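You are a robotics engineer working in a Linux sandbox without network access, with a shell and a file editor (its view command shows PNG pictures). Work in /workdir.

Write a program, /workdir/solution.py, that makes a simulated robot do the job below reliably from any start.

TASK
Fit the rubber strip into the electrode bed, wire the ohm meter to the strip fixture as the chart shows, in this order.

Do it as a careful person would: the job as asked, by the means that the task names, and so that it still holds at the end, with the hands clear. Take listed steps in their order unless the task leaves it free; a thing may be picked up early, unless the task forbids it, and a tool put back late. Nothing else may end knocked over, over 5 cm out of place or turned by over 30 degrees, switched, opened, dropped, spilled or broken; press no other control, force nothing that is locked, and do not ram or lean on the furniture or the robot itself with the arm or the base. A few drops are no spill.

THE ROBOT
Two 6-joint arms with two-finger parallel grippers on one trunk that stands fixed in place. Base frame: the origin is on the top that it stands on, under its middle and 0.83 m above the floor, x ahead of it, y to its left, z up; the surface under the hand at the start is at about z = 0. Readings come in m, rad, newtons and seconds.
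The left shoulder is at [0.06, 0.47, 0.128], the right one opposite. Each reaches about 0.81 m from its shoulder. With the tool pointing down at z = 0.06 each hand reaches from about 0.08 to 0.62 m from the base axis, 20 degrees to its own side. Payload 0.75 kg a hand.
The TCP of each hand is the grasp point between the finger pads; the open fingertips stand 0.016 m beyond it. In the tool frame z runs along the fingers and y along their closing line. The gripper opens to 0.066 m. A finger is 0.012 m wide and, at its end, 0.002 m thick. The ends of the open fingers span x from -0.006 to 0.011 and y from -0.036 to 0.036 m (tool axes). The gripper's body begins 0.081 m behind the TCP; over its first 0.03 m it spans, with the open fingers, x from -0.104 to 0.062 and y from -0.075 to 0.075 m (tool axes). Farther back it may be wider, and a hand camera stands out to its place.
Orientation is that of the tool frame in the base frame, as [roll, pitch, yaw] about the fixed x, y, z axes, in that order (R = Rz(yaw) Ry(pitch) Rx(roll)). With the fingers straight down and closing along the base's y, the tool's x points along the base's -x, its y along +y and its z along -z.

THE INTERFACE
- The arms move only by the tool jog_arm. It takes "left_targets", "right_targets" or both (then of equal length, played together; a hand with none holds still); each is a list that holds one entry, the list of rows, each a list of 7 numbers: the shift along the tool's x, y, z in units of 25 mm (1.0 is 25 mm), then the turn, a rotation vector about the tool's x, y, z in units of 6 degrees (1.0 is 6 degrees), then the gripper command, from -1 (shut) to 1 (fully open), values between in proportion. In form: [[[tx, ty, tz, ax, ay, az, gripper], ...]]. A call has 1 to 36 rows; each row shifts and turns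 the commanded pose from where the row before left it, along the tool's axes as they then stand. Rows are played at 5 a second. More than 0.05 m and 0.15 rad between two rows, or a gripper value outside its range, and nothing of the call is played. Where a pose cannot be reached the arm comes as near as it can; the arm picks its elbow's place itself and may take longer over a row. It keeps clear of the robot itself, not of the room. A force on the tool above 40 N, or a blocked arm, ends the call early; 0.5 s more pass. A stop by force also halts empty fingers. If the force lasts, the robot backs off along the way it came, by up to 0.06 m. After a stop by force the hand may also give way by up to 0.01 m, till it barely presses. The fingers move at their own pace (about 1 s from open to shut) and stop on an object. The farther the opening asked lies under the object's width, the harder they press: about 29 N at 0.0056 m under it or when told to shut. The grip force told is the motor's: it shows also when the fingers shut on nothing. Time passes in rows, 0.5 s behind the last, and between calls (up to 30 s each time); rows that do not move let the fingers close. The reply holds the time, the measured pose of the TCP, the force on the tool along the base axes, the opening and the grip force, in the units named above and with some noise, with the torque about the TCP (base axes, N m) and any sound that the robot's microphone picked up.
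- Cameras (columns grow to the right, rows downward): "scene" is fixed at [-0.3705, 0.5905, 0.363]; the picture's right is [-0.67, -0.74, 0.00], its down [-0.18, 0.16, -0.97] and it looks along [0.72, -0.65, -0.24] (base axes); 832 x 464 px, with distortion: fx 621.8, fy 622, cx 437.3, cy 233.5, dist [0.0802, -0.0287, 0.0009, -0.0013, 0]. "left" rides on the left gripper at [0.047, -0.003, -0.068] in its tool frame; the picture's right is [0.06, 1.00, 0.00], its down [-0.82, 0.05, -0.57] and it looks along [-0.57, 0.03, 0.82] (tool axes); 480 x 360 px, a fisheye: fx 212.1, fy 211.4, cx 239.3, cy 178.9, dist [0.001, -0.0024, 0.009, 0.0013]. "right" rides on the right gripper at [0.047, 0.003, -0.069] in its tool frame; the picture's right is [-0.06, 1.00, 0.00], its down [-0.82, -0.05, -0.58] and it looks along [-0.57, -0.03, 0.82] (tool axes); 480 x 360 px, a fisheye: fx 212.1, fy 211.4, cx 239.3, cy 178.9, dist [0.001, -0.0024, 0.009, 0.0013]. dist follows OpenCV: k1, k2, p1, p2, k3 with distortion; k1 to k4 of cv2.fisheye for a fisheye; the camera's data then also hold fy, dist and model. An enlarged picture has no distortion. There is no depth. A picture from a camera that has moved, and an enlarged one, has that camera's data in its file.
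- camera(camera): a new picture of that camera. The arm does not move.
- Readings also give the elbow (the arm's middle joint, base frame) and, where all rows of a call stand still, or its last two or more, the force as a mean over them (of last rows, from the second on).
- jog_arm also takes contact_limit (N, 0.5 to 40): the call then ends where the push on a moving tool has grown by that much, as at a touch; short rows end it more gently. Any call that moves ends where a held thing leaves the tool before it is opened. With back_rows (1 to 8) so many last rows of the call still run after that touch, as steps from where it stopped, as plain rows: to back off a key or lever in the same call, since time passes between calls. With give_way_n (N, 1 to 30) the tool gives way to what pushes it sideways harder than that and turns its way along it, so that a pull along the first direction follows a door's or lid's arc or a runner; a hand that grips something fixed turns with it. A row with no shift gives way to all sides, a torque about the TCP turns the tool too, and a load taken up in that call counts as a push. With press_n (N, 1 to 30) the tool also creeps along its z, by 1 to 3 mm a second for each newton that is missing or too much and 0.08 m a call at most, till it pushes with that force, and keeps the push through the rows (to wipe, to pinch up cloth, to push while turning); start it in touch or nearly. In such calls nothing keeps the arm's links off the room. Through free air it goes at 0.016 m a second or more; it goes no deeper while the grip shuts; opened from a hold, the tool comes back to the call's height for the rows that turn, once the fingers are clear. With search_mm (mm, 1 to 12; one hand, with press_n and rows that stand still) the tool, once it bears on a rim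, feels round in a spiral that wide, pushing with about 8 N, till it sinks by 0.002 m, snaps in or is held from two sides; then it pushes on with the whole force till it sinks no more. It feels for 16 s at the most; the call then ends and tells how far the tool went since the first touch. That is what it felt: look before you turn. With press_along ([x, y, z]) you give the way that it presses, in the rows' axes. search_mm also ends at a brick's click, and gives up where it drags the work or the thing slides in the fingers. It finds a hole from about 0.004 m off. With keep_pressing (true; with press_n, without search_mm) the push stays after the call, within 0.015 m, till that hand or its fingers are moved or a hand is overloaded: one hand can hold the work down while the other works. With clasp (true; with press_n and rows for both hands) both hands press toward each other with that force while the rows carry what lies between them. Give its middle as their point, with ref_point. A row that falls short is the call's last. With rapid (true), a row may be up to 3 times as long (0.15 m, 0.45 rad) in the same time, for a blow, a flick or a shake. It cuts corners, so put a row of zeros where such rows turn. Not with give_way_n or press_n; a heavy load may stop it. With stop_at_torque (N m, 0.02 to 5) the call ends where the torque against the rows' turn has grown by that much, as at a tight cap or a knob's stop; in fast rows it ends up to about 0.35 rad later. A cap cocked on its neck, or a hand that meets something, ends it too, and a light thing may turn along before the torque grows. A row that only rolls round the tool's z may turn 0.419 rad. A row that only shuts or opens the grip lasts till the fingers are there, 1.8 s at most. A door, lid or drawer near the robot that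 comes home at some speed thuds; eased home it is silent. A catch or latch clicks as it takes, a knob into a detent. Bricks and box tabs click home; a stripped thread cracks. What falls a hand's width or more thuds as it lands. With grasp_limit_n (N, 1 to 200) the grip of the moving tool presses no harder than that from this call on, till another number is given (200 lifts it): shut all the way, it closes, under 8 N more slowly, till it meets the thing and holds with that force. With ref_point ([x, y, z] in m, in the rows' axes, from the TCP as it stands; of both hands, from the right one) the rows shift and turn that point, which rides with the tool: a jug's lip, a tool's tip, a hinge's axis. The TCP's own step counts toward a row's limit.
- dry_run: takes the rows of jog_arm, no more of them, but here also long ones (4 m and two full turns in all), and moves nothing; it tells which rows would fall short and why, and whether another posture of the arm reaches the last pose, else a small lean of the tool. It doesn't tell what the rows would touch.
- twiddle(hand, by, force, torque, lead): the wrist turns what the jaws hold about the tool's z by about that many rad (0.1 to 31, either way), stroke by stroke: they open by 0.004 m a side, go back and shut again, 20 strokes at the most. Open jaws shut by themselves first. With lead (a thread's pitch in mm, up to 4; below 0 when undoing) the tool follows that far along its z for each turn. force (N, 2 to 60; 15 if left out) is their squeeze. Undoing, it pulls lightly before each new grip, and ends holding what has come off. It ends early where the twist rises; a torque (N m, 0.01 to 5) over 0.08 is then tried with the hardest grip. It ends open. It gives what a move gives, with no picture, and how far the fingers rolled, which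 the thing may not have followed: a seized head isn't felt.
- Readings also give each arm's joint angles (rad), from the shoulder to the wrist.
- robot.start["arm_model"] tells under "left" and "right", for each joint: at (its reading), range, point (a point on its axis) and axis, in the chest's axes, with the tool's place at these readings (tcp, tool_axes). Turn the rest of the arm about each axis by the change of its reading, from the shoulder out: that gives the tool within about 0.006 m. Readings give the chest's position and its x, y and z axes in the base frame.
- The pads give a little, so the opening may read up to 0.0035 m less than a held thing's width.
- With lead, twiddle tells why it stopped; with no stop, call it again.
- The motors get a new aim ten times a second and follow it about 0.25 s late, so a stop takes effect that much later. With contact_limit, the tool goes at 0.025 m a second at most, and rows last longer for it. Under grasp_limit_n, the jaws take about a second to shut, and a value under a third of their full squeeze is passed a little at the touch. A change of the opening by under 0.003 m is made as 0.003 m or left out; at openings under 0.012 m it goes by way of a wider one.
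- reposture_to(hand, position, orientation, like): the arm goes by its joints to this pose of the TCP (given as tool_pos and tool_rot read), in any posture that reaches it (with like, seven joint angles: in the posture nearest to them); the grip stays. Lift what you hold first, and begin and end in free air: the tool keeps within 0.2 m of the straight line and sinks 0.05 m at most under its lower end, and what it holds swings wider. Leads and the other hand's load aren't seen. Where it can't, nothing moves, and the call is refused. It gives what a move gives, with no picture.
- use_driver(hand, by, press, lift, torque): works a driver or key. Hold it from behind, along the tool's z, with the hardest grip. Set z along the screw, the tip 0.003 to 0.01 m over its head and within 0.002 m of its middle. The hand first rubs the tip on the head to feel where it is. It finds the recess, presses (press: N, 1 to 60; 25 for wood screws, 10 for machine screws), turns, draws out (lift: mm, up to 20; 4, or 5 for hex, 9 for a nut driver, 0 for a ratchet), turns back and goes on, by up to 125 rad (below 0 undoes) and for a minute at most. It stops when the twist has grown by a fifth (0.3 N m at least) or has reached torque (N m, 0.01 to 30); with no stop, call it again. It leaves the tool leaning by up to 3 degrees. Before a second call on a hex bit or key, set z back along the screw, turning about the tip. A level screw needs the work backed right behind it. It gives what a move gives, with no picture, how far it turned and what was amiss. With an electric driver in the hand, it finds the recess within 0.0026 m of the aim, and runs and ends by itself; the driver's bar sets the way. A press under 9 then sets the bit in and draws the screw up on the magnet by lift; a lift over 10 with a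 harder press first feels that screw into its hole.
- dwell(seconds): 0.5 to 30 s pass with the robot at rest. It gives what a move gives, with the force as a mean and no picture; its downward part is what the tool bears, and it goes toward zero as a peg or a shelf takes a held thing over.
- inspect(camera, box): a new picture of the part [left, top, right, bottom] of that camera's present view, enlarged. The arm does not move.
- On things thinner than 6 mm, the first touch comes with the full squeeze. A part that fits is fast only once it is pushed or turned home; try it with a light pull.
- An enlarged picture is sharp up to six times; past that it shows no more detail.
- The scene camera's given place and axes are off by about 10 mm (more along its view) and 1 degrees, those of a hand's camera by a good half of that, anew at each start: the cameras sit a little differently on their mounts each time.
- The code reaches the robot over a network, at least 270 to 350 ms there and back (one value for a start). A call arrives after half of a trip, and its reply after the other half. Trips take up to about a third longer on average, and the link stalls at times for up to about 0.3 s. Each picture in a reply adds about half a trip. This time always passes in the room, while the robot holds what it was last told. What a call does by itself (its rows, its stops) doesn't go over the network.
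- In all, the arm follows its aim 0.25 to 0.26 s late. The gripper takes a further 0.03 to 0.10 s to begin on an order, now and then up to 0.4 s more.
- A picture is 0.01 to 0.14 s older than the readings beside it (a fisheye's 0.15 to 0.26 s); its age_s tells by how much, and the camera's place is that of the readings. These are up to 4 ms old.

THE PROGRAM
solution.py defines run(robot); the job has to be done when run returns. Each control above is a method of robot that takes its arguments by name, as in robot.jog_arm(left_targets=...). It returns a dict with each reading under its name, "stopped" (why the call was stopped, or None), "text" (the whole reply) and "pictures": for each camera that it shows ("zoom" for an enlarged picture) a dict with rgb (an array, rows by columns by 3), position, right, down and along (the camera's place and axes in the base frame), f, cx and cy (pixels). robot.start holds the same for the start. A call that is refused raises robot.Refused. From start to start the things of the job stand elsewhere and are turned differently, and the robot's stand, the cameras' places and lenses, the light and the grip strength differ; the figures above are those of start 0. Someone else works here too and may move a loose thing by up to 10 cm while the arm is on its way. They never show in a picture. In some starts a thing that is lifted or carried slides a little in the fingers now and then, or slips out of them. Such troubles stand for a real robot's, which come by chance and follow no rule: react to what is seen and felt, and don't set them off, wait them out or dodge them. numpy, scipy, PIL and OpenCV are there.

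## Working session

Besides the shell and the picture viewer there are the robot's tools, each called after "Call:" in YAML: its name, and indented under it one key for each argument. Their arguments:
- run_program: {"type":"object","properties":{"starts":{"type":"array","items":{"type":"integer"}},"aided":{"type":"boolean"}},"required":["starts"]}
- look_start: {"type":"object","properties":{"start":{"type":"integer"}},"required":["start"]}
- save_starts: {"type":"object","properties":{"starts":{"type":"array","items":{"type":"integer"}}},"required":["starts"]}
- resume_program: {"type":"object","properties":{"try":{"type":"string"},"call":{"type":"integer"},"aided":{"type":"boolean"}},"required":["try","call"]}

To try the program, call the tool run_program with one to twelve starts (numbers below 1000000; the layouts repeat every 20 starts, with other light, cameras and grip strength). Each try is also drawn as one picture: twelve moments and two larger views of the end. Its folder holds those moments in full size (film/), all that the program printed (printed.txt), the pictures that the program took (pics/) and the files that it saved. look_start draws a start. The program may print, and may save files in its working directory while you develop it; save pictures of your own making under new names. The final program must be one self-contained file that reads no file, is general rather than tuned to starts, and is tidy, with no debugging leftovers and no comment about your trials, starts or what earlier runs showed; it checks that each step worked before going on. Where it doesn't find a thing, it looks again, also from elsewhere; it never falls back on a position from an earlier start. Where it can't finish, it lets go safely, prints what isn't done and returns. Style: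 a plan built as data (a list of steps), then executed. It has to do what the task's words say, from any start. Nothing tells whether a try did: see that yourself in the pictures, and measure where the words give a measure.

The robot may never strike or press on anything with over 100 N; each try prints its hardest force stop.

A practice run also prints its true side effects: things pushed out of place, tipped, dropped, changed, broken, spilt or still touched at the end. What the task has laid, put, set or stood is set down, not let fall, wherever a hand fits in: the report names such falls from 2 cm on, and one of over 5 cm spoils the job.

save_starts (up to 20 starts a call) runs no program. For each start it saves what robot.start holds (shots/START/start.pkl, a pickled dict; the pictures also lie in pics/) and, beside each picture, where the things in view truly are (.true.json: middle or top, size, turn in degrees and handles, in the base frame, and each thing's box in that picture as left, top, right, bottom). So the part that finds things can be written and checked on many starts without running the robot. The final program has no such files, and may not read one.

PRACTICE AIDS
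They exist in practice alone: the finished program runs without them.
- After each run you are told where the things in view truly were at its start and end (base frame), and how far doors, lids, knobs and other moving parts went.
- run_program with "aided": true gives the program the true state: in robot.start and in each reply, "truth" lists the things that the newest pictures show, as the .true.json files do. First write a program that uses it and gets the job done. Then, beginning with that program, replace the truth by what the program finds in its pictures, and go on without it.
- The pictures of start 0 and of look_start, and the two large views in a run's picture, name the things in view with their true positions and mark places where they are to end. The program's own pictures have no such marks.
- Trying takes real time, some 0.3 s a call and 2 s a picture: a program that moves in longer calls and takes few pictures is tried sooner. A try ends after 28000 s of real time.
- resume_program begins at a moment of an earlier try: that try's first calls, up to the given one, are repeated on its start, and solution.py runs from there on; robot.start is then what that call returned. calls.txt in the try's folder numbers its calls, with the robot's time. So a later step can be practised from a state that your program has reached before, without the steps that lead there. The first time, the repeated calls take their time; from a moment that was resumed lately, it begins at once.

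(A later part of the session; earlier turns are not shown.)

```bash
cd /workdir && sed -n 1,470p p7_job.py
```

```text
# ---------------------------------------------------------------- the things of the job

FINGERTIP = FINGER[1:3] * [1, 0, 1]
PADS_GIVE = 1.1 * MM  # the opening reads this much under a held thing's width

# Points on the underside of a hand (tool frame): rail, knuckles, camera, fingers.
HAND = np.array([*product(range(-35, 41, 25), range(-75, 76, 5), [-79]), *product([-28, 0, 28], [-41, 41], [-50]),
                 *product([40, 62], [-10, 10], [-62]),
                 *[(x, side * (19 - 0.4 * z), z) for x, side, z in product([-2, 9], [1, -1], range(-14, 11, 6))]]) * MM

# How wide the fingers open, where along a thing they grip, and how far aside of that they come down.
Approach = namedtuple("Approach", "opening along aside")


class Thing:
    """A loose thing, the arm that handles it, and its `seat`: its pose on its box when it is home.

    `place` is where it was last seen or let go of, `rest` where it was taken from, `held` its pose in the hand.
    It is `placed` while it is at its seat, `fast` once it has been felt or heard to go in, and `home` once that
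    has been checked in a picture. After each of its `vain_grasps` the next of its APPROACHES is used.
    """

    def __init__(self, name, arm, colour, box, seat=None):
        self.name, self.arm, self.colour, self.box, self.seat = name, arm, colour, box, seat
        self.place = self.rest = self.held = None
        self.placed = self.fast = self.home = False
        self.approach, self.vain_grasps = None, 0

    @property
    def carried(self):
        return self.arm.tool @ self.held

    @property
    def gripped(self):
        return self.arm.opening > self.WIDTH / 2

    def hand_for(self, T):
        """The hand's pose that brings the held thing to T."""
        return T @ inv(self.held)

    def bodies(self, T):
        return [apply(T, part) for part in self.PARTS]

    def fit(self, picture, guesses, least_share=0.65, least_count=25, least_step=2.0):
        """Its best fit, in the base frame, near one of some (pose, covariance); None if its outline isn't there."""
        tone, best = tone_of(picture, self.colour), None
        for expected, cov in guesses:
            fit = fit_shape(picture, tone, self.shape, inv(picture.eye) @ expected, cov, least_step)
            if fit.count > least_count and fit.share > (best.share + 0.03 if best else least_share):
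                best = fit
            if best and best.share > 0.9:
                break
        return best and Fit(picture.eye @ best.T, best.cov, best.share, best.count)

    def fit_lying(self, picture, places):
        """Its fit near one of some places where it may lie loose. It takes more to believe in this one."""
        for cov in self.LYING:
            if fit := self.fit(picture, [(place, cov) for place in places], self.LEAST_SHARE, 80, 4.0):
                face, _ = picture.flatten(fit.T @ pose(self.FACE[0]), self.FACE[1], 1 * MM)
                return fit if self.colour != "black" or darkness(face, picture.table).mean() > 0.7 else None
        return None

    def prepare_grasp(self):
        self.approach = Approach(*self.APPROACHES[0 if self.placed else self.vain_grasps % len(self.APPROACHES)])
        self.arm.set_opening(self.approach.opening)

    def note_grip(self):
        self.held = inv(self.arm.tool) @ self.place

    def fit_in(self, picture, seat):
        """Its fit in its seat, leaving out what hides it there or can't be told from it."""
        rest = picture.hiding([apply(seat, cover) for cover in self.COVERS])
        near, far = (seat, self.SEATED), (seat, 9 * self.SEATED)
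        return self.home and self.fit(rest, [near]) or self.fit(rest, [near, far])


class Strip(Thing):
    WIDTH, HEIGHTS, LEAST_SHARE = 0.020, (0.019, 0.004, 0.067), 0.75
    APPROACHES = [(0.038, 0, 0), (0.030, 0, 0), (0.030, 0.011, 0), (0.030, -0.011, 0)]
    PARTS, COVERS, TEMPLATE = [STRIP], BRACKETS, STRIP_TEMPLATE
    FACE = ([0, 0, 0.003], (0.094, 0.016))  # the middle and the size of its top
    SPAN = corners([-56, -16, -3], [56, 16, 3]) * MM
    LYING, SEATED = [spread([8, 4, 6], [4, 3, 5])], spread([2, 0.7, 2], [1, 2, 0.7])

    def __init__(self, arm):
        super().__init__("strip", arm, "black", "fixture", level(BED - Z * 4 * MM, 90 * DEG))

    def shape(self, eye):
        """The rubber is narrower in a grip."""
        return strip_shape(eye, self.WIDTH if self.held is None else self.arm.opening + PADS_GIVE)

    def grasps(self):
        """Poses for the hand that takes it, the best first."""
        yaw = yaw_of(self.place) % np.pi
        middle = apply(level(self.place[:3, 3], yaw), X * self.approach.along)
        depth = 4 * MM if 0.015 < middle[2] < 0.03 else 1.5 * MM + max(middle[2] - self.seat[2, 3], 0)
        for lean, heading in product((0, 8, -8), (yaw, yaw - np.pi)):
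            yield hand_pose(middle - Z * depth, heading, 15 * DEG, lean * DEG) @ pose(-FINGERTIP.mean(0))

    def way_out(self):
        return self.place @ pose(Z * 5 * MM)

    def review(self, picture, seat):
        """Note from a picture whether it is right in its seat, askew on it, or gone."""
        fit = self.fit_in(picture, seat)
        self.home = bool(fit) and np.abs(apply(inv(seat) @ fit.T, STRIP) - STRIP).max() < 3 * MM
        self.place, self.placed = fit.T if fit else seat, bool(fit)


class Plug(Thing):
    WIDTH, HEIGHTS, LEAST_SHARE = 0.012, (0.012,), 0.8
    APPROACHES = [(opening, -0.018, aside)
                  for opening, aside in ((0.022, 0), (0.020, 0.020), (0.024, -0.018), (0.020, 0.042), (0.028, 0))]
    PARTS, COVERS, TEMPLATE = [PLUG_BODY, PLUG_PIN, PLUG_RELIEF, PLUG_CORD], [SOCKET_RIM], PLUG_TEMPLATE
    FACE = ([-0.015, 0, 0.004], (0.024, 0.008))
    SPAN = corners([-46, -10, -6], [20, 10, 6]) * MM
    LYING = [spread([4, 4, 6], [4, 4, 5]), spread([4, 4, 6], [25, 10, 5])]  # flat, or else rolled and propped up
    SEATED = spread([3, 0.7, 0.2], [10, 1, 1.5])

    def __init__(self, arm, colour, box):
        super().__init__(f"{colour} plug for the {box}", arm, colour, box)

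    def shape(self, eye):
        """A bright colour bleeds a little over the outline."""
        return plug_shape(eye, 1.0 if self.colour == "black" else 1.022)

    def grasps(self):
        """Poses for the hand that takes it, the best first."""
        middle, yaw = apply(self.place, X * self.approach.along), yaw_of(self.place)
        roll = wrap(np.arctan2(*self.place[2, 1:3]) / DEG, 90)
        choices = product([0] if self.placed else np.arange(-20, 21, 4), np.arange(-20, 21, 5))
        for skew, lean in sorted(choices, key=lambda choice: np.abs(np.subtract(choice, [0, roll / 2])).sum()):
            hand = hand_pose([0, 0, 0], yaw + skew * DEG, 20 * DEG, lean * DEG)
            tips = apply(hand, FINGERTIP)
            if self.placed:
                yield shifted(hand, middle - tips.mean(0) + hand[:3, 2] * 4 * MM)
            else:
                lowest = tips[:, 2].min() - abs(np.sin(lean * DEG)) * self.WIDTH
                yield shifted(hand, middle - np.r_[tips.mean(0)[:2], lowest + 4 * MM])

    def note_grip(self):
        """The pads turn its sides flat to them."""
        held = inv(self.arm.tool) @ self.place
        ahead, middle = unit(held[:3, 0] * [1, 0, 1]), apply(held, X * self.approach.along)
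        self.held = pose(middle, np.array([ahead, Y, np.cross(ahead, Y)]).T) @ pose(-X * self.approach.along)
        self.place = self.carried

    def way_out(self):
        """Drawn back, and tail up: so it comes out from under a cord that lies on its pin."""
        return self.place @ pose([PIN - 0.03, 0, 3 * MM], turn(Y * 28 * DEG)) @ pose(-X * PIN)

    def hand_at(self, socket, depth_mm):
        """The hand's pose with the held plug's pin that deep in a socket."""
        return self.hand_for(socket @ pose(X * (depth_mm * MM - PIN)))

    def tip_in(self, socket):
        return apply(inv(socket) @ self.carried, X * PIN)

    def review(self, picture, seat):
        """Note from a picture whether it is still in the socket that it has snapped into."""
        fit = self.fit_in(picture, seat)
        out = -(inv(seat) @ fit.T)[0, 3] if fit else 3 * MM
        empty = not fit and fit_shape(picture, whiteness(picture.rgb), socket_shape(np.zeros(3)),
                                      inv(picture.eye) @ seat, spread(0.5, 0.2)).share > 0.8
        self.place, self.placed, self.fast = seat @ pose(-X * out), not empty, self.fast and not empty
        self.home = self.fast and out < 3.5 * MM


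class Push:
    """A held plug's way along a socket's line. Depths are those of the pin's tip, in mm."""

    def __init__(self, rig, plug, socket, way=1):
        self.rig, self.plug, self.arm, self.socket, self.way = rig, plug, plug.arm, socket, way
        rate = (self.joints_at(14) - self.joints_at(4)) / 10
        self.stride = np.clip(8 * MM / (rate ** 2 @ self.arm.STIFFNESS), 2, 5)
        self.lead = self.arm.slack + way * np.sign(rate) * self.arm.LAG
        self.snaps = rig.snaps

    @property
    def depth(self):
        return self.plug.tip_in(self.socket)[0] / MM

    def joints_at(self, depth):
        return self.arm.joints_for(self.plug.hand_at(self.socket, depth), self.arm.joints)

    def stroke(self, stages):
        """Go through some (depth, force), a row each."""
        strain = self.arm.strain(apply(self.socket, X * 6 * MM), self.way * self.socket[:3, 0])
        aims = [self.joints_at(depth) + self.lead + force * strain for depth, force in stages]
        self.rig.play({self.arm: self.arm.rows_to(aims, rapid=True)}, may_stop=True, rapid=True)

    def creep(self, until, hardest):
        """Move lightly in short strokes, allowing for each miss; gives whether the pin gets that far in line."""
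        force, way = 0, self.way
        step = max(3 - self.depth, 1) if way > 0 else self.stride
        while way * (until - self.depth) > 0 and force <= hardest:
            before = self.depth
            self.stroke([(before, force), (before + way * step, force), (before + way * step, force)])
            if way > 0 and np.abs(self.plug.tip_in(self.socket)[1:]).max() > 5 * MM:
                return False
            if self.depth > 3.5:
                self.socket = self.socket @ pose(self.plug.tip_in(self.socket) * [0, 0.5, 0.5])
            self.lead = self.lead + 0.7 * (self.joints_at(self.depth) - self.arm.joints)
            force = force + 3 if way * (self.depth - before) < step / 2 else max(force - 3 * (way < 0), 3)
            step = min(self.stride, way * (until - self.depth) + 1)
        return way * (until - self.depth) <= 0 and self.plug.gripped

    def jab(self):
        """Drive the plug home in one quick stroke: a slow push would slide the light box instead."""
        self.stroke([(33, 14), (18, 14), (18, 14), (18, 4)])
        self.rig.ease([self.arm])
        self.plug.fast = self.rig.snaps > self.snaps
        self.rig.doubt(self.plug.box, 3, 1)


# ---------------------------------------------------------------- the job

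class Job:
    ATTEMPTS = 10  # at each step of the plan

    # Views of a box: place before it (mm, y outward), yaw, tilt, roll.
    FRONT_VIEWS = [([-30, 0, 118], 0, 35, 0), ([-40, 25, 135], -10, 30, 0)]
    BOX_VIEWS = [([-70, 0, 120], 0, 40, 0), ([-70, 90, 130], -40, 35, 0), ([-70, 10, 170], 20, 5, 0),
                 ([-60, 20, 140], 0, 30, -25)]
    CHART_VIEWS = [([-70, 20, 120], 0, 45, 0), ([-70, 50, 130], 10, 45, 0), ([-60, -10, 130], -10, 45, 0)]
    CROSS_VIEW = ([-100, 0, 140], -40, 35, 0)  # toward the other hand's box
    # Places midway between the hands to look for the boxes from.
    BOX_LOOKOUTS = [(0.22, 0.05, 0.2), (0.18, 0.11, 0.22), (0.18, -0.01, 0.22), (0.24, 0.05, 0.16)]
    # Places (x, y outward, z) to look over the table from.
    LOOKOUTS = [(0.17, 0.22, 0.22), (0.26, 0.26, 0.22), (0.2, 0.1, 0.2), (0.34, 0.2, 0.24), (0.14, 0.14, 0.16)]

    def __init__(self, robot):
        self.rig = rig = Rig(robot)
        self.works_on = {rig.left: "meter", rig.right: "fixture"}
        self.strip = Strip(rig.right)
        self.leads = {colour: [Plug(arm, colour, box) for arm, box in self.works_on.items()] for colour in COLOURS}
        self.plugs = sum(self.leads.values(), [])
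        self.things = [self.strip, *self.plugs]
        self.lost = set(self.works_on.values())  # the boxes whose places aren't known
        self.mislaid = set(self.things)  # the things that have to be looked for before they are taken
        self.false_places = []  # where a search has led to nothing that could be taken
        self.order = list(COLOURS)
        self.due = []  # the groups of things whose turn has come

    def carry_out(self, step, *arguments):
        """Do a step of the plan, starting over after each setback; gives whether it has worked."""
        for attempt in range(self.ATTEMPTS):
            try:
                if attempt:
                    self.recover(doubt_boxes=attempt % 3 == 0)
                step(self, *arguments)
                return True
            except (Trouble, self.rig.robot.Refused, np.linalg.LinAlgError, cv2.error) as trouble:
                print("Setback:", trouble)
        return False

    def recover(self, doubt_boxes):
        """Forget what can't be trusted after a setback, and find any box that is lost."""
        self.take_stock()
        if doubt_boxes:
            self.lost.update(BOX_SIZE)
        if self.lost:
            self.put_down(self.in_hand())
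            self.find_boxes()
        self.mislaid.update(sum(self.due, []))

    def install(self, things):
        """Bring these things home, after any earlier ones that have come loose."""
        if things not in self.due:
            self.due.append(things)
        while not all(thing.home for thing in sum(self.due, [])):
            left = next(filter(None, ([thing for thing in group if not thing.home] for group in self.due)))
            (self.advance_strip if left[0] is self.strip else self.advance_lead)(left)

    def in_hand(self):
        return [thing for thing in self.things if thing.held is not None]

    def take_stock(self):
        self.rig.note(self.rig.robot.dwell(seconds=1.0))
        for thing in self.in_hand():
            if not thing.gripped:
                thing.place, thing.held = thing.carried, None
                if thing is self.strip and apart(thing.place, self.seat_of(thing)) < 0.025:
                    thing.placed = thing.fast = True  # the next review tells whether it has fallen into the bed
        shut = [arm for arm in self.idle_arms(self.in_hand()) if arm.opening < 0.02]
        if shut:
            self.rig.set_jaws(dict.fromkeys(shut, 0.026))

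    def idle_arms(self, things):
        return [arm for arm in self.rig.arms if all(thing.arm is not arm for thing in things)]

    # ---- the boxes

    def find_boxes(self):
        rig = self.rig
        for x, y, z in self.BOX_LOOKOUTS:
            if not self.lost:
                break
            for arm in rig.arms:
                arm.set_opening(FULL_OPENING)
            rig.move({arm: [raised(arm.tool, 0.14), hand_pose([x, y + 0.13 * arm.sign, z], 0, 42 * DEG)]
                      for arm in rig.arms})
            for arm, name in self.works_on.items():
                if name in self.lost and (arm.mount is not arm.read_mount or rig.find_fingers(arm)):
                    if self.make_out_box(arm, rig.look(arm), name):
                        self.lost.remove(name)
        if self.lost:
            raise Trouble("the " + " and the ".join(self.lost) + " can't be found")

    def make_out_box(self, arm, picture, name):
        """Find a box by its row of sockets or, where plugs fill them, by its outline round where it was."""
        rig, found = self.rig, find_box(picture, name)
        if found is not None:
            rig.first_sight(arm, picture, name, found)
            arm.table = table_colour(picture)
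        elif rig.boxes[name].any():
            rig.doubt(name, 50, 12)
        else:
            return False
        filled = [thing.seat[:3, 3] for thing in self.things if thing.box == name and thing.placed]
        return rig.sight(arm, picture, name, box_shape(name, filled=filled), least_share=0.6) is not None

    def view_pose(self, arm, view):
        place, *angles = view
        yaw, tilt, roll = np.multiply(angles, [arm.sign, 1, arm.sign]) * DEG
        place = np.multiply(place, [1, arm.sign, 1]) * MM
        return self.rig.box(self.works_on[arm]) @ hand_pose(place, yaw, tilt, roll)

    def look_at(self, arm, name):
        depth, half, height = BOX_SIZE[name]
        return self.rig.look(arm, apply(self.rig.box(name), corners([0, -half, 0], [depth / 3, half, height])))

    def look_at_front(self, arm, more=()):
        front = apply(self.rig.box(self.works_on[arm]), corners([-0.04, -0.08, 0.02], [0, 0.08, 0.04]))
        return self.rig.look(arm, np.vstack([front, *more]))

    def calibrate(self):
        """Learn what the arms' readings are off by, from how the boxes look in several postures."""
        rig, names = self.rig, list(self.works_on.values())
        for view in [*self.BOX_VIEWS, self.CROSS_VIEW]:
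            rig.move({arm: [self.view_pose(arm, view)] for arm in rig.arms})
            for arm, name in zip(rig.arms, names[::-1] if view is self.CROSS_VIEW else names):
                if rig.sight(arm, self.look_at(arm, name), name, least_share=0.6) is None:
                    raise self.lose(name)

    def read_chart(self):
        """Give each plug its socket: on the meter that of its colour, on the fixture the one that the chart names."""
        rig = self.rig
        for view in self.CHART_VIEWS:
            self.travel({arm: self.view_pose(arm, view) for arm in rig.arms})
            left, right = (self.look_at_front(arm) for arm in rig.arms)
            meter, fixture = self.sight(rig.left, left), self.sight(rig.right, right)
            rows = chart_rows(rig.look(rig.right, apply(fixture, CHART_SPAN)), fixture)
            sockets = {"meter": colour_places(socket_colours(left, meter)),
                       "fixture": chart_wiring(rows, socket_letters(right, fixture))}
            if sockets["fixture"]:
                for plug in self.plugs:
                    plug.seat = pose(SOCKET_PLACES[sockets[plug.box][plug.colour]])
                return
        raise Trouble("the chart can't be made out")

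    def lose(self, name):
        self.lost.add(name)
        return Trouble(f"the {name} isn't where it was")

    def seat_of(self, thing, box=None):
        return (self.rig.box(thing.box) if box is None else box) @ thing.seat

    def sight(self, arm, picture, shape=None):
        """The pose of this arm's box as a picture shows it past the things that are on it or in the hand."""
        name, hand = self.works_on[arm], picture.eye @ inv(arm.mount)
        bodies = [body for thing in self.things if thing.arm is arm and (thing.placed or thing.held is not None)
                  for body in thing.bodies(self.seat_of(thing) if thing.held is None else hand @ thing.held)]
        rest = picture.hiding(bodies)
        box = self.rig.sight(arm, rest, name, shape)
        if box is None and shape is None:
            self.rig.doubt(name, 8, 3)
            box = self.rig.sight(arm, rest, name)
        if box is None:
            raise self.lose(name)
        picture.eye = rest.eye
        return box

    def review(self, arms):
        """Check that all that is on these arms' boxes is right home; what seems not to be gets a second look."""
        things = [thing for thing in self.things if thing.arm in arms and thing.placed]
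        for view in self.FRONT_VIEWS:
            arms = [arm for arm in arms if any(thing.arm is arm for thing in things)]
            for arm in arms:
                arm.set_opening(FULL_OPENING)
            self.travel({arm: self.view_pose(arm, view) for arm in arms})
            for arm in arms:
                own = [thing for thing in things if thing.arm is arm]
                picture = self.look_at_front(arm, [apply(self.seat_of(thing), thing.SPAN) for thing in own])
                box = self.sight(arm, picture)
                for thing in own:
                    thing.review(picture, self.seat_of(thing, box))
            things = [thing for thing in things if not thing.home]
            if not things:
                return
        for thing in things:
            thing.fast = False
        raise Trouble("not right home: " + ", ".join(thing.name for thing in things))

    def room(self, hand):
        """How far a hand in this pose stays from the boxes and the plugs in them."""
        blocks = [(self.rig.box(name), [0, -half, -1], [depth, half, height])
                  for name, (depth, half, height) in BOX_SIZE.items()]
        blocks += [(self.seat_of(plug), [-0.038, -0.005, -0.005], [0, 0.005, 0.005])
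                   for plug in self.plugs if plug.home]
        gaps = []
        for T, low, high in blocks:
            points = apply(inv(T) @ hand, HAND)
            gaps.append(np.linalg.norm(points - np.clip(points, low, high), axis=1).min())
        return min(gaps)

    def travel(self, goals, lowest=0.07):
        """Move hands to these poses, keeping as low as the boxes allow."""
        routes = {}
        for arm, goal in goals.items():
            for height in np.arange(lowest, 0.18, 0.02):
                route = [raised(arm.tool, height), raised(goal, height), goal]
                across = arm.route(route[:2], [3, 10])[3:]
                if min(self.room(arm.tool_at(joints)) for joints in across) > 0.015:
                    break
            routes[arm] = route
        self.rig.move(routes)

    def park(self, arms):
        """Take these hands out of the way."""
        rests = {arm: hand_pose([0.2, 0.34 * arm.sign, 0.22]) for arm in arms}
        rests = {arm: rest for arm, rest in rests.items() if np.linalg.norm((arm.tool - rest)[:3, 3]) > 0.03}
        if rests:
            self.travel(rests)

    # ---- finding, taking and leaving loose things

    def spot(self, thing, picture, middle, size):
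        """Where a picture suggests that the thing lies, within a square round a place; the best first."""
        found = find_flat(picture, thing.colour, thing.TEMPLATE, middle, (size, size), 0.45)
        return [T for _, T in found if self.may_lie_at(thing, T)]

    def may_lie_at(self, thing, T):
        """Whether a place is on the near table or on a box, and neither at an arm's foot nor another thing's seat."""
        taken = [(arm.chain.points[0], 0.13) for arm in self.rig.arms]
        taken += [(self.seat_of(other)[:3, 3], 0.025) for other in self.things
                  if other.placed and other is not thing and other.colour == thing.colour]
        return T[0, 3] < self.rig.boxes["fixture"][0] + 0.2 and -0.006 < T[2, 3] - self.floor_under(T) < 0.045 \
            and all(np.linalg.norm(T[:2, 3] - place[:2]) > radius for place, radius in taken)

    def floor_under(self, T):
        """The height of the box under a place, or of the table."""
        for name, (depth, half, height) in BOX_SIZE.items():
            x, y, _ = apply(inv(self.rig.box(name)), T[:3, 3])
            if 0 < x < depth and abs(y) < half:
                return height
        return 0.0

    def measure(self, thing, arm, place):
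        """Look closely with a hand at a place where the thing seems to lie; gives its fit, or None."""
        picture = self.rig.look(arm, apply(place, thing.SPAN), margin=20)
        fits = [thing.fit_lying(version, [*self.spot(thing, version, place[:3, 3], 0.2)[:2], place])
                for version in versions_of(picture, thing.colour)]
        return best_of([fit for fit in fits if fit and self.may_lie_at(thing, fit.T)])

    def sightings(self, thing, arm, picture, middle, size):
        """The thing's fits at places that a hand's picture suggests and a close look bears out."""
        guesses = []
        for version in versions_of(picture, thing.colour):
            guesses += [T for T in self.spot(thing, version, middle, size)[:3]
```

```bash
cd /workdir && sed -n 470,850p p7_job.py
```

```text
            guesses += [T for T in self.spot(thing, version, middle, size)[:3]
                        if all(apart(T, other) > 0.01 for other in guesses)]
        return [fit for guess in guesses if (fit := self.measure(thing, arm, guess))]

    def settle_on(self, thing, fits):
        if fits:
            thing.place = best_of(fits).T
            self.mislaid.discard(thing)

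    def look_out(self, hands):
        """A picture from each of these hands in its pose, and the middle of what it shows of the table."""
        self.park([arm for arm in self.rig.arms if arm not in hands])
        for arm in hands:
            arm.set_opening(FULL_OPENING)
        self.travel(hands)
        return [(arm, self.rig.look(arm), apply(hand, [-0.04, 0, -hand[2, 3] / hand[2, 2]]))
                for arm, hand in hands.items()]

    def lookouts(self, things=()):
        """Poses for the hands to look from: over where these things were last, then all over the table."""
        for swing, thing in product((0, 35), things):
            if thing.place is not None:
                place = np.r_[thing.place[:2, 3], self.floor_under(thing.place)]
                x, y, _ = place - thing.arm.chain.points[0]
                tilt = np.interp(np.hypot(x, y), [0.3, 0.5], [0, 25 * DEG])
                hand = hand_pose(place, np.arctan2(y, x) + swing * thing.arm.sign * DEG, tilt) @ pose(-Z * 0.18)
                if thing.arm.reaches(hand):
                    yield {thing.arm: hand}
        between = np.mean([box[1] for box in self.rig.boxes.values()]) / 3
        for x, y, z in self.LOOKOUTS:
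            yield {arm: hand_pose([x, between + y * arm.sign, z]) for arm in self.rig.arms}

    def search(self, things):
        """Find loose things of one kind, looking from one place after another."""
        def worth(fit):
            return fit.share - 0.1 * sum(apart(fit.T, T) < 0.02 for T in self.false_places)

        kind, fits, found = things[0], [], []
        for hands in self.lookouts(things):
            for (arm, picture, middle), height in product(self.look_out(hands), kind.HEIGHTS):
                fits += self.sightings(kind, arm, picture, middle + Z * height, 0.5)
                fits.sort(key=worth, reverse=True)
                found = fits[:1] + [fit for fit in fits if apart(fit.T, fits[0].T) > 0.02]
                found = found[:len(things)]
            if len(found) == len(things) and worth(found[-1]) > 0.9:
                break
        if not found:
            raise Trouble(f"the {kind.name} can't be found")
        if len(found) < len(things):
            things = [min(things, key=lambda thing: np.linalg.norm(found[0].T[:3, 3] - thing.arm.chain.points[0]))]
        for thing, fit in zip(things, sorted(found, key=lambda fit: -fit.T[1, 3])):
            self.settle_on(thing, [fit])

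    def rule_out(self, thing, why):
        self.false_places.append(thing.place)
        return Trouble(why)

    def has_room(self, arm, hand):
        """Whether the arm gets to this pose, clear of the boxes."""
        return self.room(hand) > 4 * MM and arm.reaches(hand)

    def grasp_of(self, thing):
        for hand in thing.grasps():
            if self.has_room(thing.arm, hand):
                return hand
        raise self.rule_out(thing, f"there is no room to take the {thing.name}")

    def grasp(self, things):
        """Look at things from just above, go down and shut the fingers on them."""
        self.park(self.idle_arms(things))
        for thing in things:
            thing.prepare_grasp()
        hands = {thing: self.grasp_of(thing) for thing in things}
        for _ in range(3):
            self.travel({thing.arm: shifted(hand, Z * 0.03) for thing, hand in hands.items()})
            for thing in things:
                if not thing.placed:
                    fit = self.measure(thing, thing.arm, thing.place)
                    if not fit:
                        raise self.rule_out(thing, f"the {thing.name} isn't where it was")
                    thing.place = fit.T
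            before, hands = hands, {thing: self.grasp_of(thing) for thing in things}
            steps = np.array([step_between(before[thing], hands[thing]) for thing in things])
            if np.abs(steps[:, :3]).max() < 0.015 and np.abs(steps[:, 3:]).max() < 15 * DEG:
                break
        for thing in things:
            thing.vain_grasps += 1
        self.lower(hands)
        self.rig.set_jaws({thing.arm: 0.0 for thing in things})
        for thing in things:
            thing.note_grip()

    def lower(self, hands):
        """Bring the open fingers down round things, but don't bear on anything that lies under them."""
        rig, routes = self.rig, {}
        for thing, hand in hands.items():
            landing = shifted(hand, thing.approach.aside * thing.place[:3, 0])
            landing = landing if self.has_room(thing.arm, landing) else hand
            routes[thing.arm] = [shifted(landing, Z * 0.018), shifted(landing, Z * 0.007), shifted(hand, Z * 0.007)]
        for attempt in range(4):
            slacks = {thing: thing.arm.slack for thing in hands}
            if attempt == 0:
                rig.move(routes, pace=0.012)
            else:
                rig.run_up({thing.arm: [shifted(hand, Z * up) for up in (0.007, 0.002, 0)]
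                            for thing, hand in hands.items()}, 0.6)
            for thing, hand in list(hands.items()):
                miss = (thing.arm.tool - hand)[:3, 3]
                if thing.arm.force[2] > 13:
                    thing.arm.slack, hands[thing] = slacks[thing], shifted(hand, Z * max(miss[2], 0))
                    if miss[2] > 4.5 * MM:
                        rig.ease([thing.arm])
                        raise Trouble(f"the fingers don't get down to the {thing.name}")
                elif (np.abs(miss) < [2.5 * MM, 2.5 * MM, 1.5 * MM]).all():
                    del hands[thing]
            if not hands:
                return
        rig.ease([thing.arm for thing in hands])

    def take(self, things):
        """Find and pick up these things, or one of them where both hands can't work at once."""
        if self.mislaid.intersection(things):
            self.mislaid.update(things)
            self.search(things)
        things = [thing for thing in things if thing not in self.mislaid]
        self.pick_up(things if np.ptp([thing.place[1, 3] for thing in things]) > 0.2 else things[:1])

    def pick_up(self, things):
        self.grasp(things)
        routes = {}
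        for thing in things:
            thing.rest, thing.placed = thing.rest if thing.placed else thing.place, False
            out = thing.hand_for(thing.way_out())
            out = out if self.has_room(thing.arm, out) else thing.arm.tool
            routes[thing.arm] = [out, shifted(out, Z * 0.02)]
        self.rig.move(routes, pace=0.012)
        for thing in things:
            self.view_held(thing)
            thing.vain_grasps = 0

    def check_grip(self, thing):
        if not thing.gripped:
            raise Trouble(f"the {thing.name} isn't in the fingers")
        if abs(thing.arm.opening - thing.WIDTH + 1.5 * MM) > 3 * MM:
            self.put_down(self.in_hand())
            raise Trouble(f"the {thing.name} sits badly in the fingers")

    def view_held(self, thing, more=np.zeros((0, 3))):
        """Measure how a thing sits in the fingers; gives the picture, which also shows the further points."""
        self.check_grip(thing)
        if thing is self.strip and thing.held[0, 0] > 0:
            thing.held, thing.rest = (T @ level([0, 0, 0], np.pi) for T in (thing.held, thing.rest))
        picture = self.rig.look(thing.arm, np.vstack([apply(thing.carried, thing.SPAN), more]))
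        hand = picture.eye @ inv(thing.arm.mount)
        fit = thing.fit(picture, [(hand @ thing.held, cov) for cov in (spread([3, 1.5, 2], 4), spread([7, 4, 4], 12))])
        if not fit:
            self.put_down(self.in_hand())
            raise Trouble(f"the {thing.name} can't be made out in the fingers")
        thing.held = inv(hand) @ fit.T
        return picture

    def release(self, things):
        self.rig.ease([thing.arm for thing in things])
        self.rig.set_jaws({thing.arm: thing.WIDTH + 0.011 for thing in things})
        backs = {thing.arm: thing.arm.tool @ pose(-Z * 0.02) for thing in things}
        for thing in things:
            thing.place, thing.held = thing.carried, None
        self.rig.move({arm: [back, shifted(back, Z * 0.015)] for arm, back in backs.items()}, pace=0.015, rest=0)

    def rest_for(self, thing):
        """Where a thing was taken from; for a plug whose other end is plugged in, as near as the cord allows."""
        anchors = [self.seat_of(plug) for plug in self.plugs if plug.placed and plug.colour == thing.colour]
        gap = max((np.linalg.norm((anchor - thing.rest)[:3, 3]) for anchor in anchors), default=0)
        return thing.rest @ pose(-X * max(gap - CORD_LENGTH, 0) * (thing is not self.strip))

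    def put_down(self, things):
        """Let go of things: in their seats if they have got there, else on the table."""
        hands = {thing.arm: thing.hand_for(self.rest_for(thing)) for thing in things if not thing.placed}
        if hands:
            self.travel({arm: shifted(hand, Z * 0.015) for arm, hand in hands.items()})
            self.rig.move({arm: [hand] for arm, hand in hands.items()}, pace=0.006)
        if things:
            self.release(things)

    # ---- the strip

    def survey_strip(self):
        rig, strip = self.rig, self.strip
        beside = apply(rig.box("fixture"), [0.03, -0.21, 0])
        self.travel({strip.arm: hand_pose(beside + [-0.08, 0, 0.2])})
        self.settle_on(strip, self.sightings(strip, strip.arm, rig.look(strip.arm), beside + Z * strip.HEIGHTS[0], 0.4))

    def lay_strip(self):
        self.install([self.strip])

    def advance_strip(self, things):
        strip = self.strip
        if not (strip.placed and strip.fast):
            if strip.held is None:
                (self.pick_up if strip.placed else self.take)(things)
            if not any(self.nest_strip(self.aim_strip(), leeway * MM) for leeway in (2.3, 3.5)):
                raise Trouble("the strip hasn't gone into the bed")
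            strip.placed = strip.fast = True
        self.put_down(self.in_hand())
        self.review([strip.arm])

    def aim_strip(self):
        """Measure the strip against the fixture's plain top, then the bed from right above it; gives its seat."""
        rig, strip, arm = self.rig, self.strip, self.strip.arm
        self.travel({arm: strip.hand_for(self.seat_of(strip) @ pose([0, -0.033, 0.023]))}, lowest=0.10)
        self.view_held(strip)
        seat = self.seat_of(strip)
        rig.move({arm: [strip.hand_for(shifted(seat, Z * 0.02))]}, pace=0.015)
        self.check_grip(strip)
        rig.doubt("fixture", 2, 0.5)
        picture = rig.look(arm, apply(seat, corners([-0.07, -0.045, -0.02], [0.06, 0.045, 0])))
        return self.seat_of(strip, self.sight(arm, picture, box_shape("fixture", 3)))

    def nest_strip(self, seat, leeway):
        """Dip one corner of the strip into the bed, draw it against the walls there, and level it.

        Gives whether the walls then hold it, and it lies less than the leeway too high.
        """
        rig, strip, arm = self.rig, self.strip, self.strip.arm
        corner, seat = np.array([-50, -10, -3]) * MM, shifted(seat, Z * 2.5 * MM)

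        def hand(shift, roll, pitch, yaw):
            axes = turn(Z * yaw * DEG) @ turn(-Y * pitch * DEG) @ turn(X * roll * DEG)
            return strip.hand_for(seat @ pose(np.multiply(shift, MM) + corner, axes) @ pose(-corner))

        def follow(stages):
            """A stage: the corner's shift (mm), the strip's turn (degrees), the push (N) and its point."""
            aims = arm.aims_for(arm.route([hand(shift, *angles) for shift, angles, _, _ in stages], [2] * len(stages)))
            leads = [arm.strain(apply(seat, corner * [end, 1, 1]), seat[:3, :3] @ push) for *_, push, end in stages]
            leads = [mean for before, lead in zip([0, *leads], leads) for mean in ((before + lead) / 2, lead)]
            rig.play({arm: arm.rows_to(np.add(aims, leads)) + arm.still_rows(1)})
            return (inv(seat) @ strip.carried)[:3, 3]

        for _ in range(4):
            rig.run_up({arm: [hand([4, 3, up], 11, 5, 0) for up in (15, 10, 7.5)]}, 0.6)
            if np.abs(apply(inv(seat) @ strip.carried, corner) - corner - np.array([4, 3, 7.5]) * MM).max() < 1.5 * MM:
                break
        nested = follow([([4, 3, 0], (11, 5, 0), [0, 0, 0], 1), ([-1, 3, 0], (11, 5, 0), [-2, 0, 0], 1),
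                         ([-1, 1, 0], (11, 5, 1), [-3, -1.5, 0], 1), ([-1, 1, 0], (11, 0, 1), [-3, -1.5, 0], 1),
                         ([-1, -1, 0], (11, 0, 0), [-2, -2.5, 0], 0), ([-1, -1, 0], (0, 0, 0), [-2, -2.5, -1], 0),
                         ([0, 0, -1], (0, 0, 0), [0, 0, -1], 0)])
        tugged = follow([([1, 1, 0], (0, 0, 0), [3.5, 3, 0], 0)])
        follow([([0, 0, -2], (0, 0, 0), [0, 0, 0], 0)])
        return np.abs([nested, tugged]).max() < 3.5 * MM and nested[2] < leeway

    # ---- the leads

    def survey_leads(self):
        """See where the plugs lie, and choose the order in which the leads are least in each other's way."""
        for arm, picture, middle in self.look_out(next(self.lookouts())):
            for plug in self.plugs:
                if plug.arm is arm:
                    self.settle_on(plug, self.sightings(plug, arm, picture, middle + [-0.04, 0, plug.HEIGHTS[0]], 0.32))
        costs = {(a, b): self.hindrance(self.leads[a], self.leads[b]) for a, b in permutations(COLOURS, 2)}
        self.order = min(permutations(COLOURS), key=lambda order: sum(map(costs.get, combinations(order, 2))))

    def hindrance(self, wired, lying):
        """How much the plugs and the cord of one lead, once it is wired, will be in the way of taking another."""
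        seats = [self.seat_of(plug) for plug in wired]
        bodies = np.vstack([apply(seat, np.outer(np.linspace(0, -0.04, 5), X)) for seat in seats])
        ends = bodies[[4, -1]]
        half, angle = (ends[0] - ends[1]) / 2, np.linspace(0, np.pi, 60)[:, None]
        bulge = np.sqrt(max(2 * (CORD_LENGTH / np.pi) ** 2 - half @ half, 0))
        cord = ends.mean(0) + np.cos(angle) * half - np.sin(angle) * bulge * seats[0][:3, 0]
        total = 0.0
        for plug, other in zip(lying, wired):
            if plug.place is not None:
                middle = apply(plug.place, -X * 0.012)
                for points, weight in ((bodies, 4), (cord, 1)):
                    total += weight * np.exp(-(((points - middle)[:, :2] / 0.025) ** 2).sum(1).min())
                total += 0.02 * (other.place is not None and other.place[0, 3] < plug.place[0, 3])
        return total

    def wire(self, rank):
        self.install(self.leads[self.order[rank]])

    def advance_lead(self, plugs):
        loose = [plug for plug in plugs if plug.placed and not plug.fast]
        lying = [plug for plug in plugs if not plug.placed]
        if not self.in_hand() and (loose or lying):
            self.grasp(loose) if loose else self.take(lying)
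        for plug in loose:
            if plug.held is not None:
                self.draw_out(plug)
        for _ in range(2):
            self.put_down([plug for plug in self.in_hand() if plug.placed])
            if self.in_hand():
                self.enter(self.aim_plugs(self.in_hand()))
        missed = [plug for plug in self.in_hand() if not plug.placed]
        self.put_down(self.in_hand())
        if missed:
            raise Trouble(f"the {missed[0].name} doesn't go home")
        self.review(self.rig.arms)

    def aim_plugs(self, plugs):
        """Bring held plugs before their sockets, and measure each with its socket in one picture."""
        rig = self.rig
        self.park(self.idle_arms(plugs))
        for plug in plugs:
            seats = [pose(plug.seat[:3, 3], turn(-X * plug.arm.sign * roll * DEG)) for roll in (0, 10, 20, -10, 30)]
            seats = [seat for seat in seats if self.has_room(plug.arm, plug.hand_for(rig.box(plug.box) @ seat))]
            if not seats:
                self.put_down(self.in_hand())
                raise Trouble(f"the {plug.name} can't be put in the way it is held")
            plug.seat = seats[0]
        self.travel({p.arm: self.view_pose(p.arm, ([-60, p.arm.sign * p.seat[1, 3] / MM / 2, 105], 0, 35, 0))
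                     for p in plugs}, lowest=0.06)
        for plug in plugs:
            self.check_grip(plug)
            self.sight(plug.arm, self.look_at_front(plug.arm))
        sockets = {plug: self.seat_of(plug) for plug in plugs}
        rig.move({p.arm: [p.hand_at(s, -17)] for p, s in sockets.items()}, pace=0.015, rest=0)
        rig.run_up({p.arm: [p.hand_at(s, depth) for depth in (-19, -13, -9)] for p, s in sockets.items()}, 1.0)
        for plug in plugs:
            picture = self.view_held(plug, apply(sockets[plug], [Z * 0.012]))
            sockets[plug] = self.seat_of(plug, self.sight(plug.arm, picture, socket_shape(plug.seat[:3, 3])))
        return sockets

    def enter(self, sockets):
        """Run the pins up to their sockets until they stand in line with them, and push them in."""
        astray = sockets
        for _ in range(5):
            self.rig.run_up({p.arm: [p.hand_at(s, depth) for depth in (-11, -5.5, -2.5)]
                             for p, s in astray.items()}, 0.7)
            astray = {p: s for p, s in astray.items() if np.linalg.norm(p.tip_in(s)[1:]) > 0.9 * MM}
            if not astray:
                break
        for plug, socket in sockets.items():
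            self.check_grip(plug)
            push = Push(self.rig, plug, socket)
            plug.placed = push.creep(3.5, 9)
            if plug.placed:
                push.jab()
            if not plug.fast:
                self.draw_out(plug)

    def draw_out(self, plug):
        """Take a plug that hasn't been heard to snap in back from its socket. If it withstands the pull, it is fast."""
        if plug.placed:
            plug.placed = plug.fast = not Push(self.rig, plug, plug.carried @ pose(X * 4 * MM), -1).creep(-2, 12)
            self.rig.doubt(plug.box, 3, 1)
        if not plug.placed:
            self.rig.move({plug.arm: [plug.hand_for(plug.carried @ pose(-X * 0.012))]}, pace=0.01)

    # ---- the end

    def clear_hands(self):
        self.take_stock()
        self.put_down(self.in_hand())
        self.park(self.rig.arms)


PLAN = [
    ("find the meter and the fixture", Job.find_boxes),
    ("calibrate the arms", Job.calibrate),
    ("read the chart", Job.read_chart),
    ("look for the strip", Job.survey_strip),
    ("fit the strip into the electrode bed", Job.lay_strip),
    ("look over the leads", Job.survey_leads),
    *[(f"wire lead {rank + 1} of {len(COLOURS)}", Job.wire, rank) for rank in range(len(COLOURS))],
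    ("clear the hands", Job.clear_hands),
]


def run(robot):
    job = Job(robot)
    for name, *step in PLAN:
        if not job.carry_out(*step):
            job.carry_out(Job.clear_hands)
            print(f"Could not {name}.", *[f"The {thing.name} isn't home." for thing in job.things if not thing.home])
            return
    print("The strip is in its bed and all five leads are plugged in.")
```

```bash
cd /workdir && ls runs | grep 041; for d in runs/041_*; do echo == $d; grep -n "Setback" $d/printed.txt; done; cat sh.sh; cat whole.py | head -80
```

```text
041_start900
041_start901
041_start903
041_start907
041_start911
041_start915
== runs/041_start900
== runs/041_start901
1:Setback: not right home: black plug for the meter
== runs/041_start903
== runs/041_start907
== runs/041_start911
== runs/041_start915
1:Setback: the black plug for the meter isn't where it was
#!/bin/bash
# sh.sh RUN FROM TO [grep -v pattern]
cd /workdir; awk -v a=$2 -v b=$3 '{n=substr($1,2)+0} n>=a && n<=b' runs/$1/log.txt | grep -v -E "${4:-  fit }" | cut -c1-${W:-140} | sed 's/^\[\([0-9]*\) [0-9]*s\]/\1/'
import sys; sys.path.insert(0,'/workdir')
from dbg import whole
def run(robot): whole(robot)
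```

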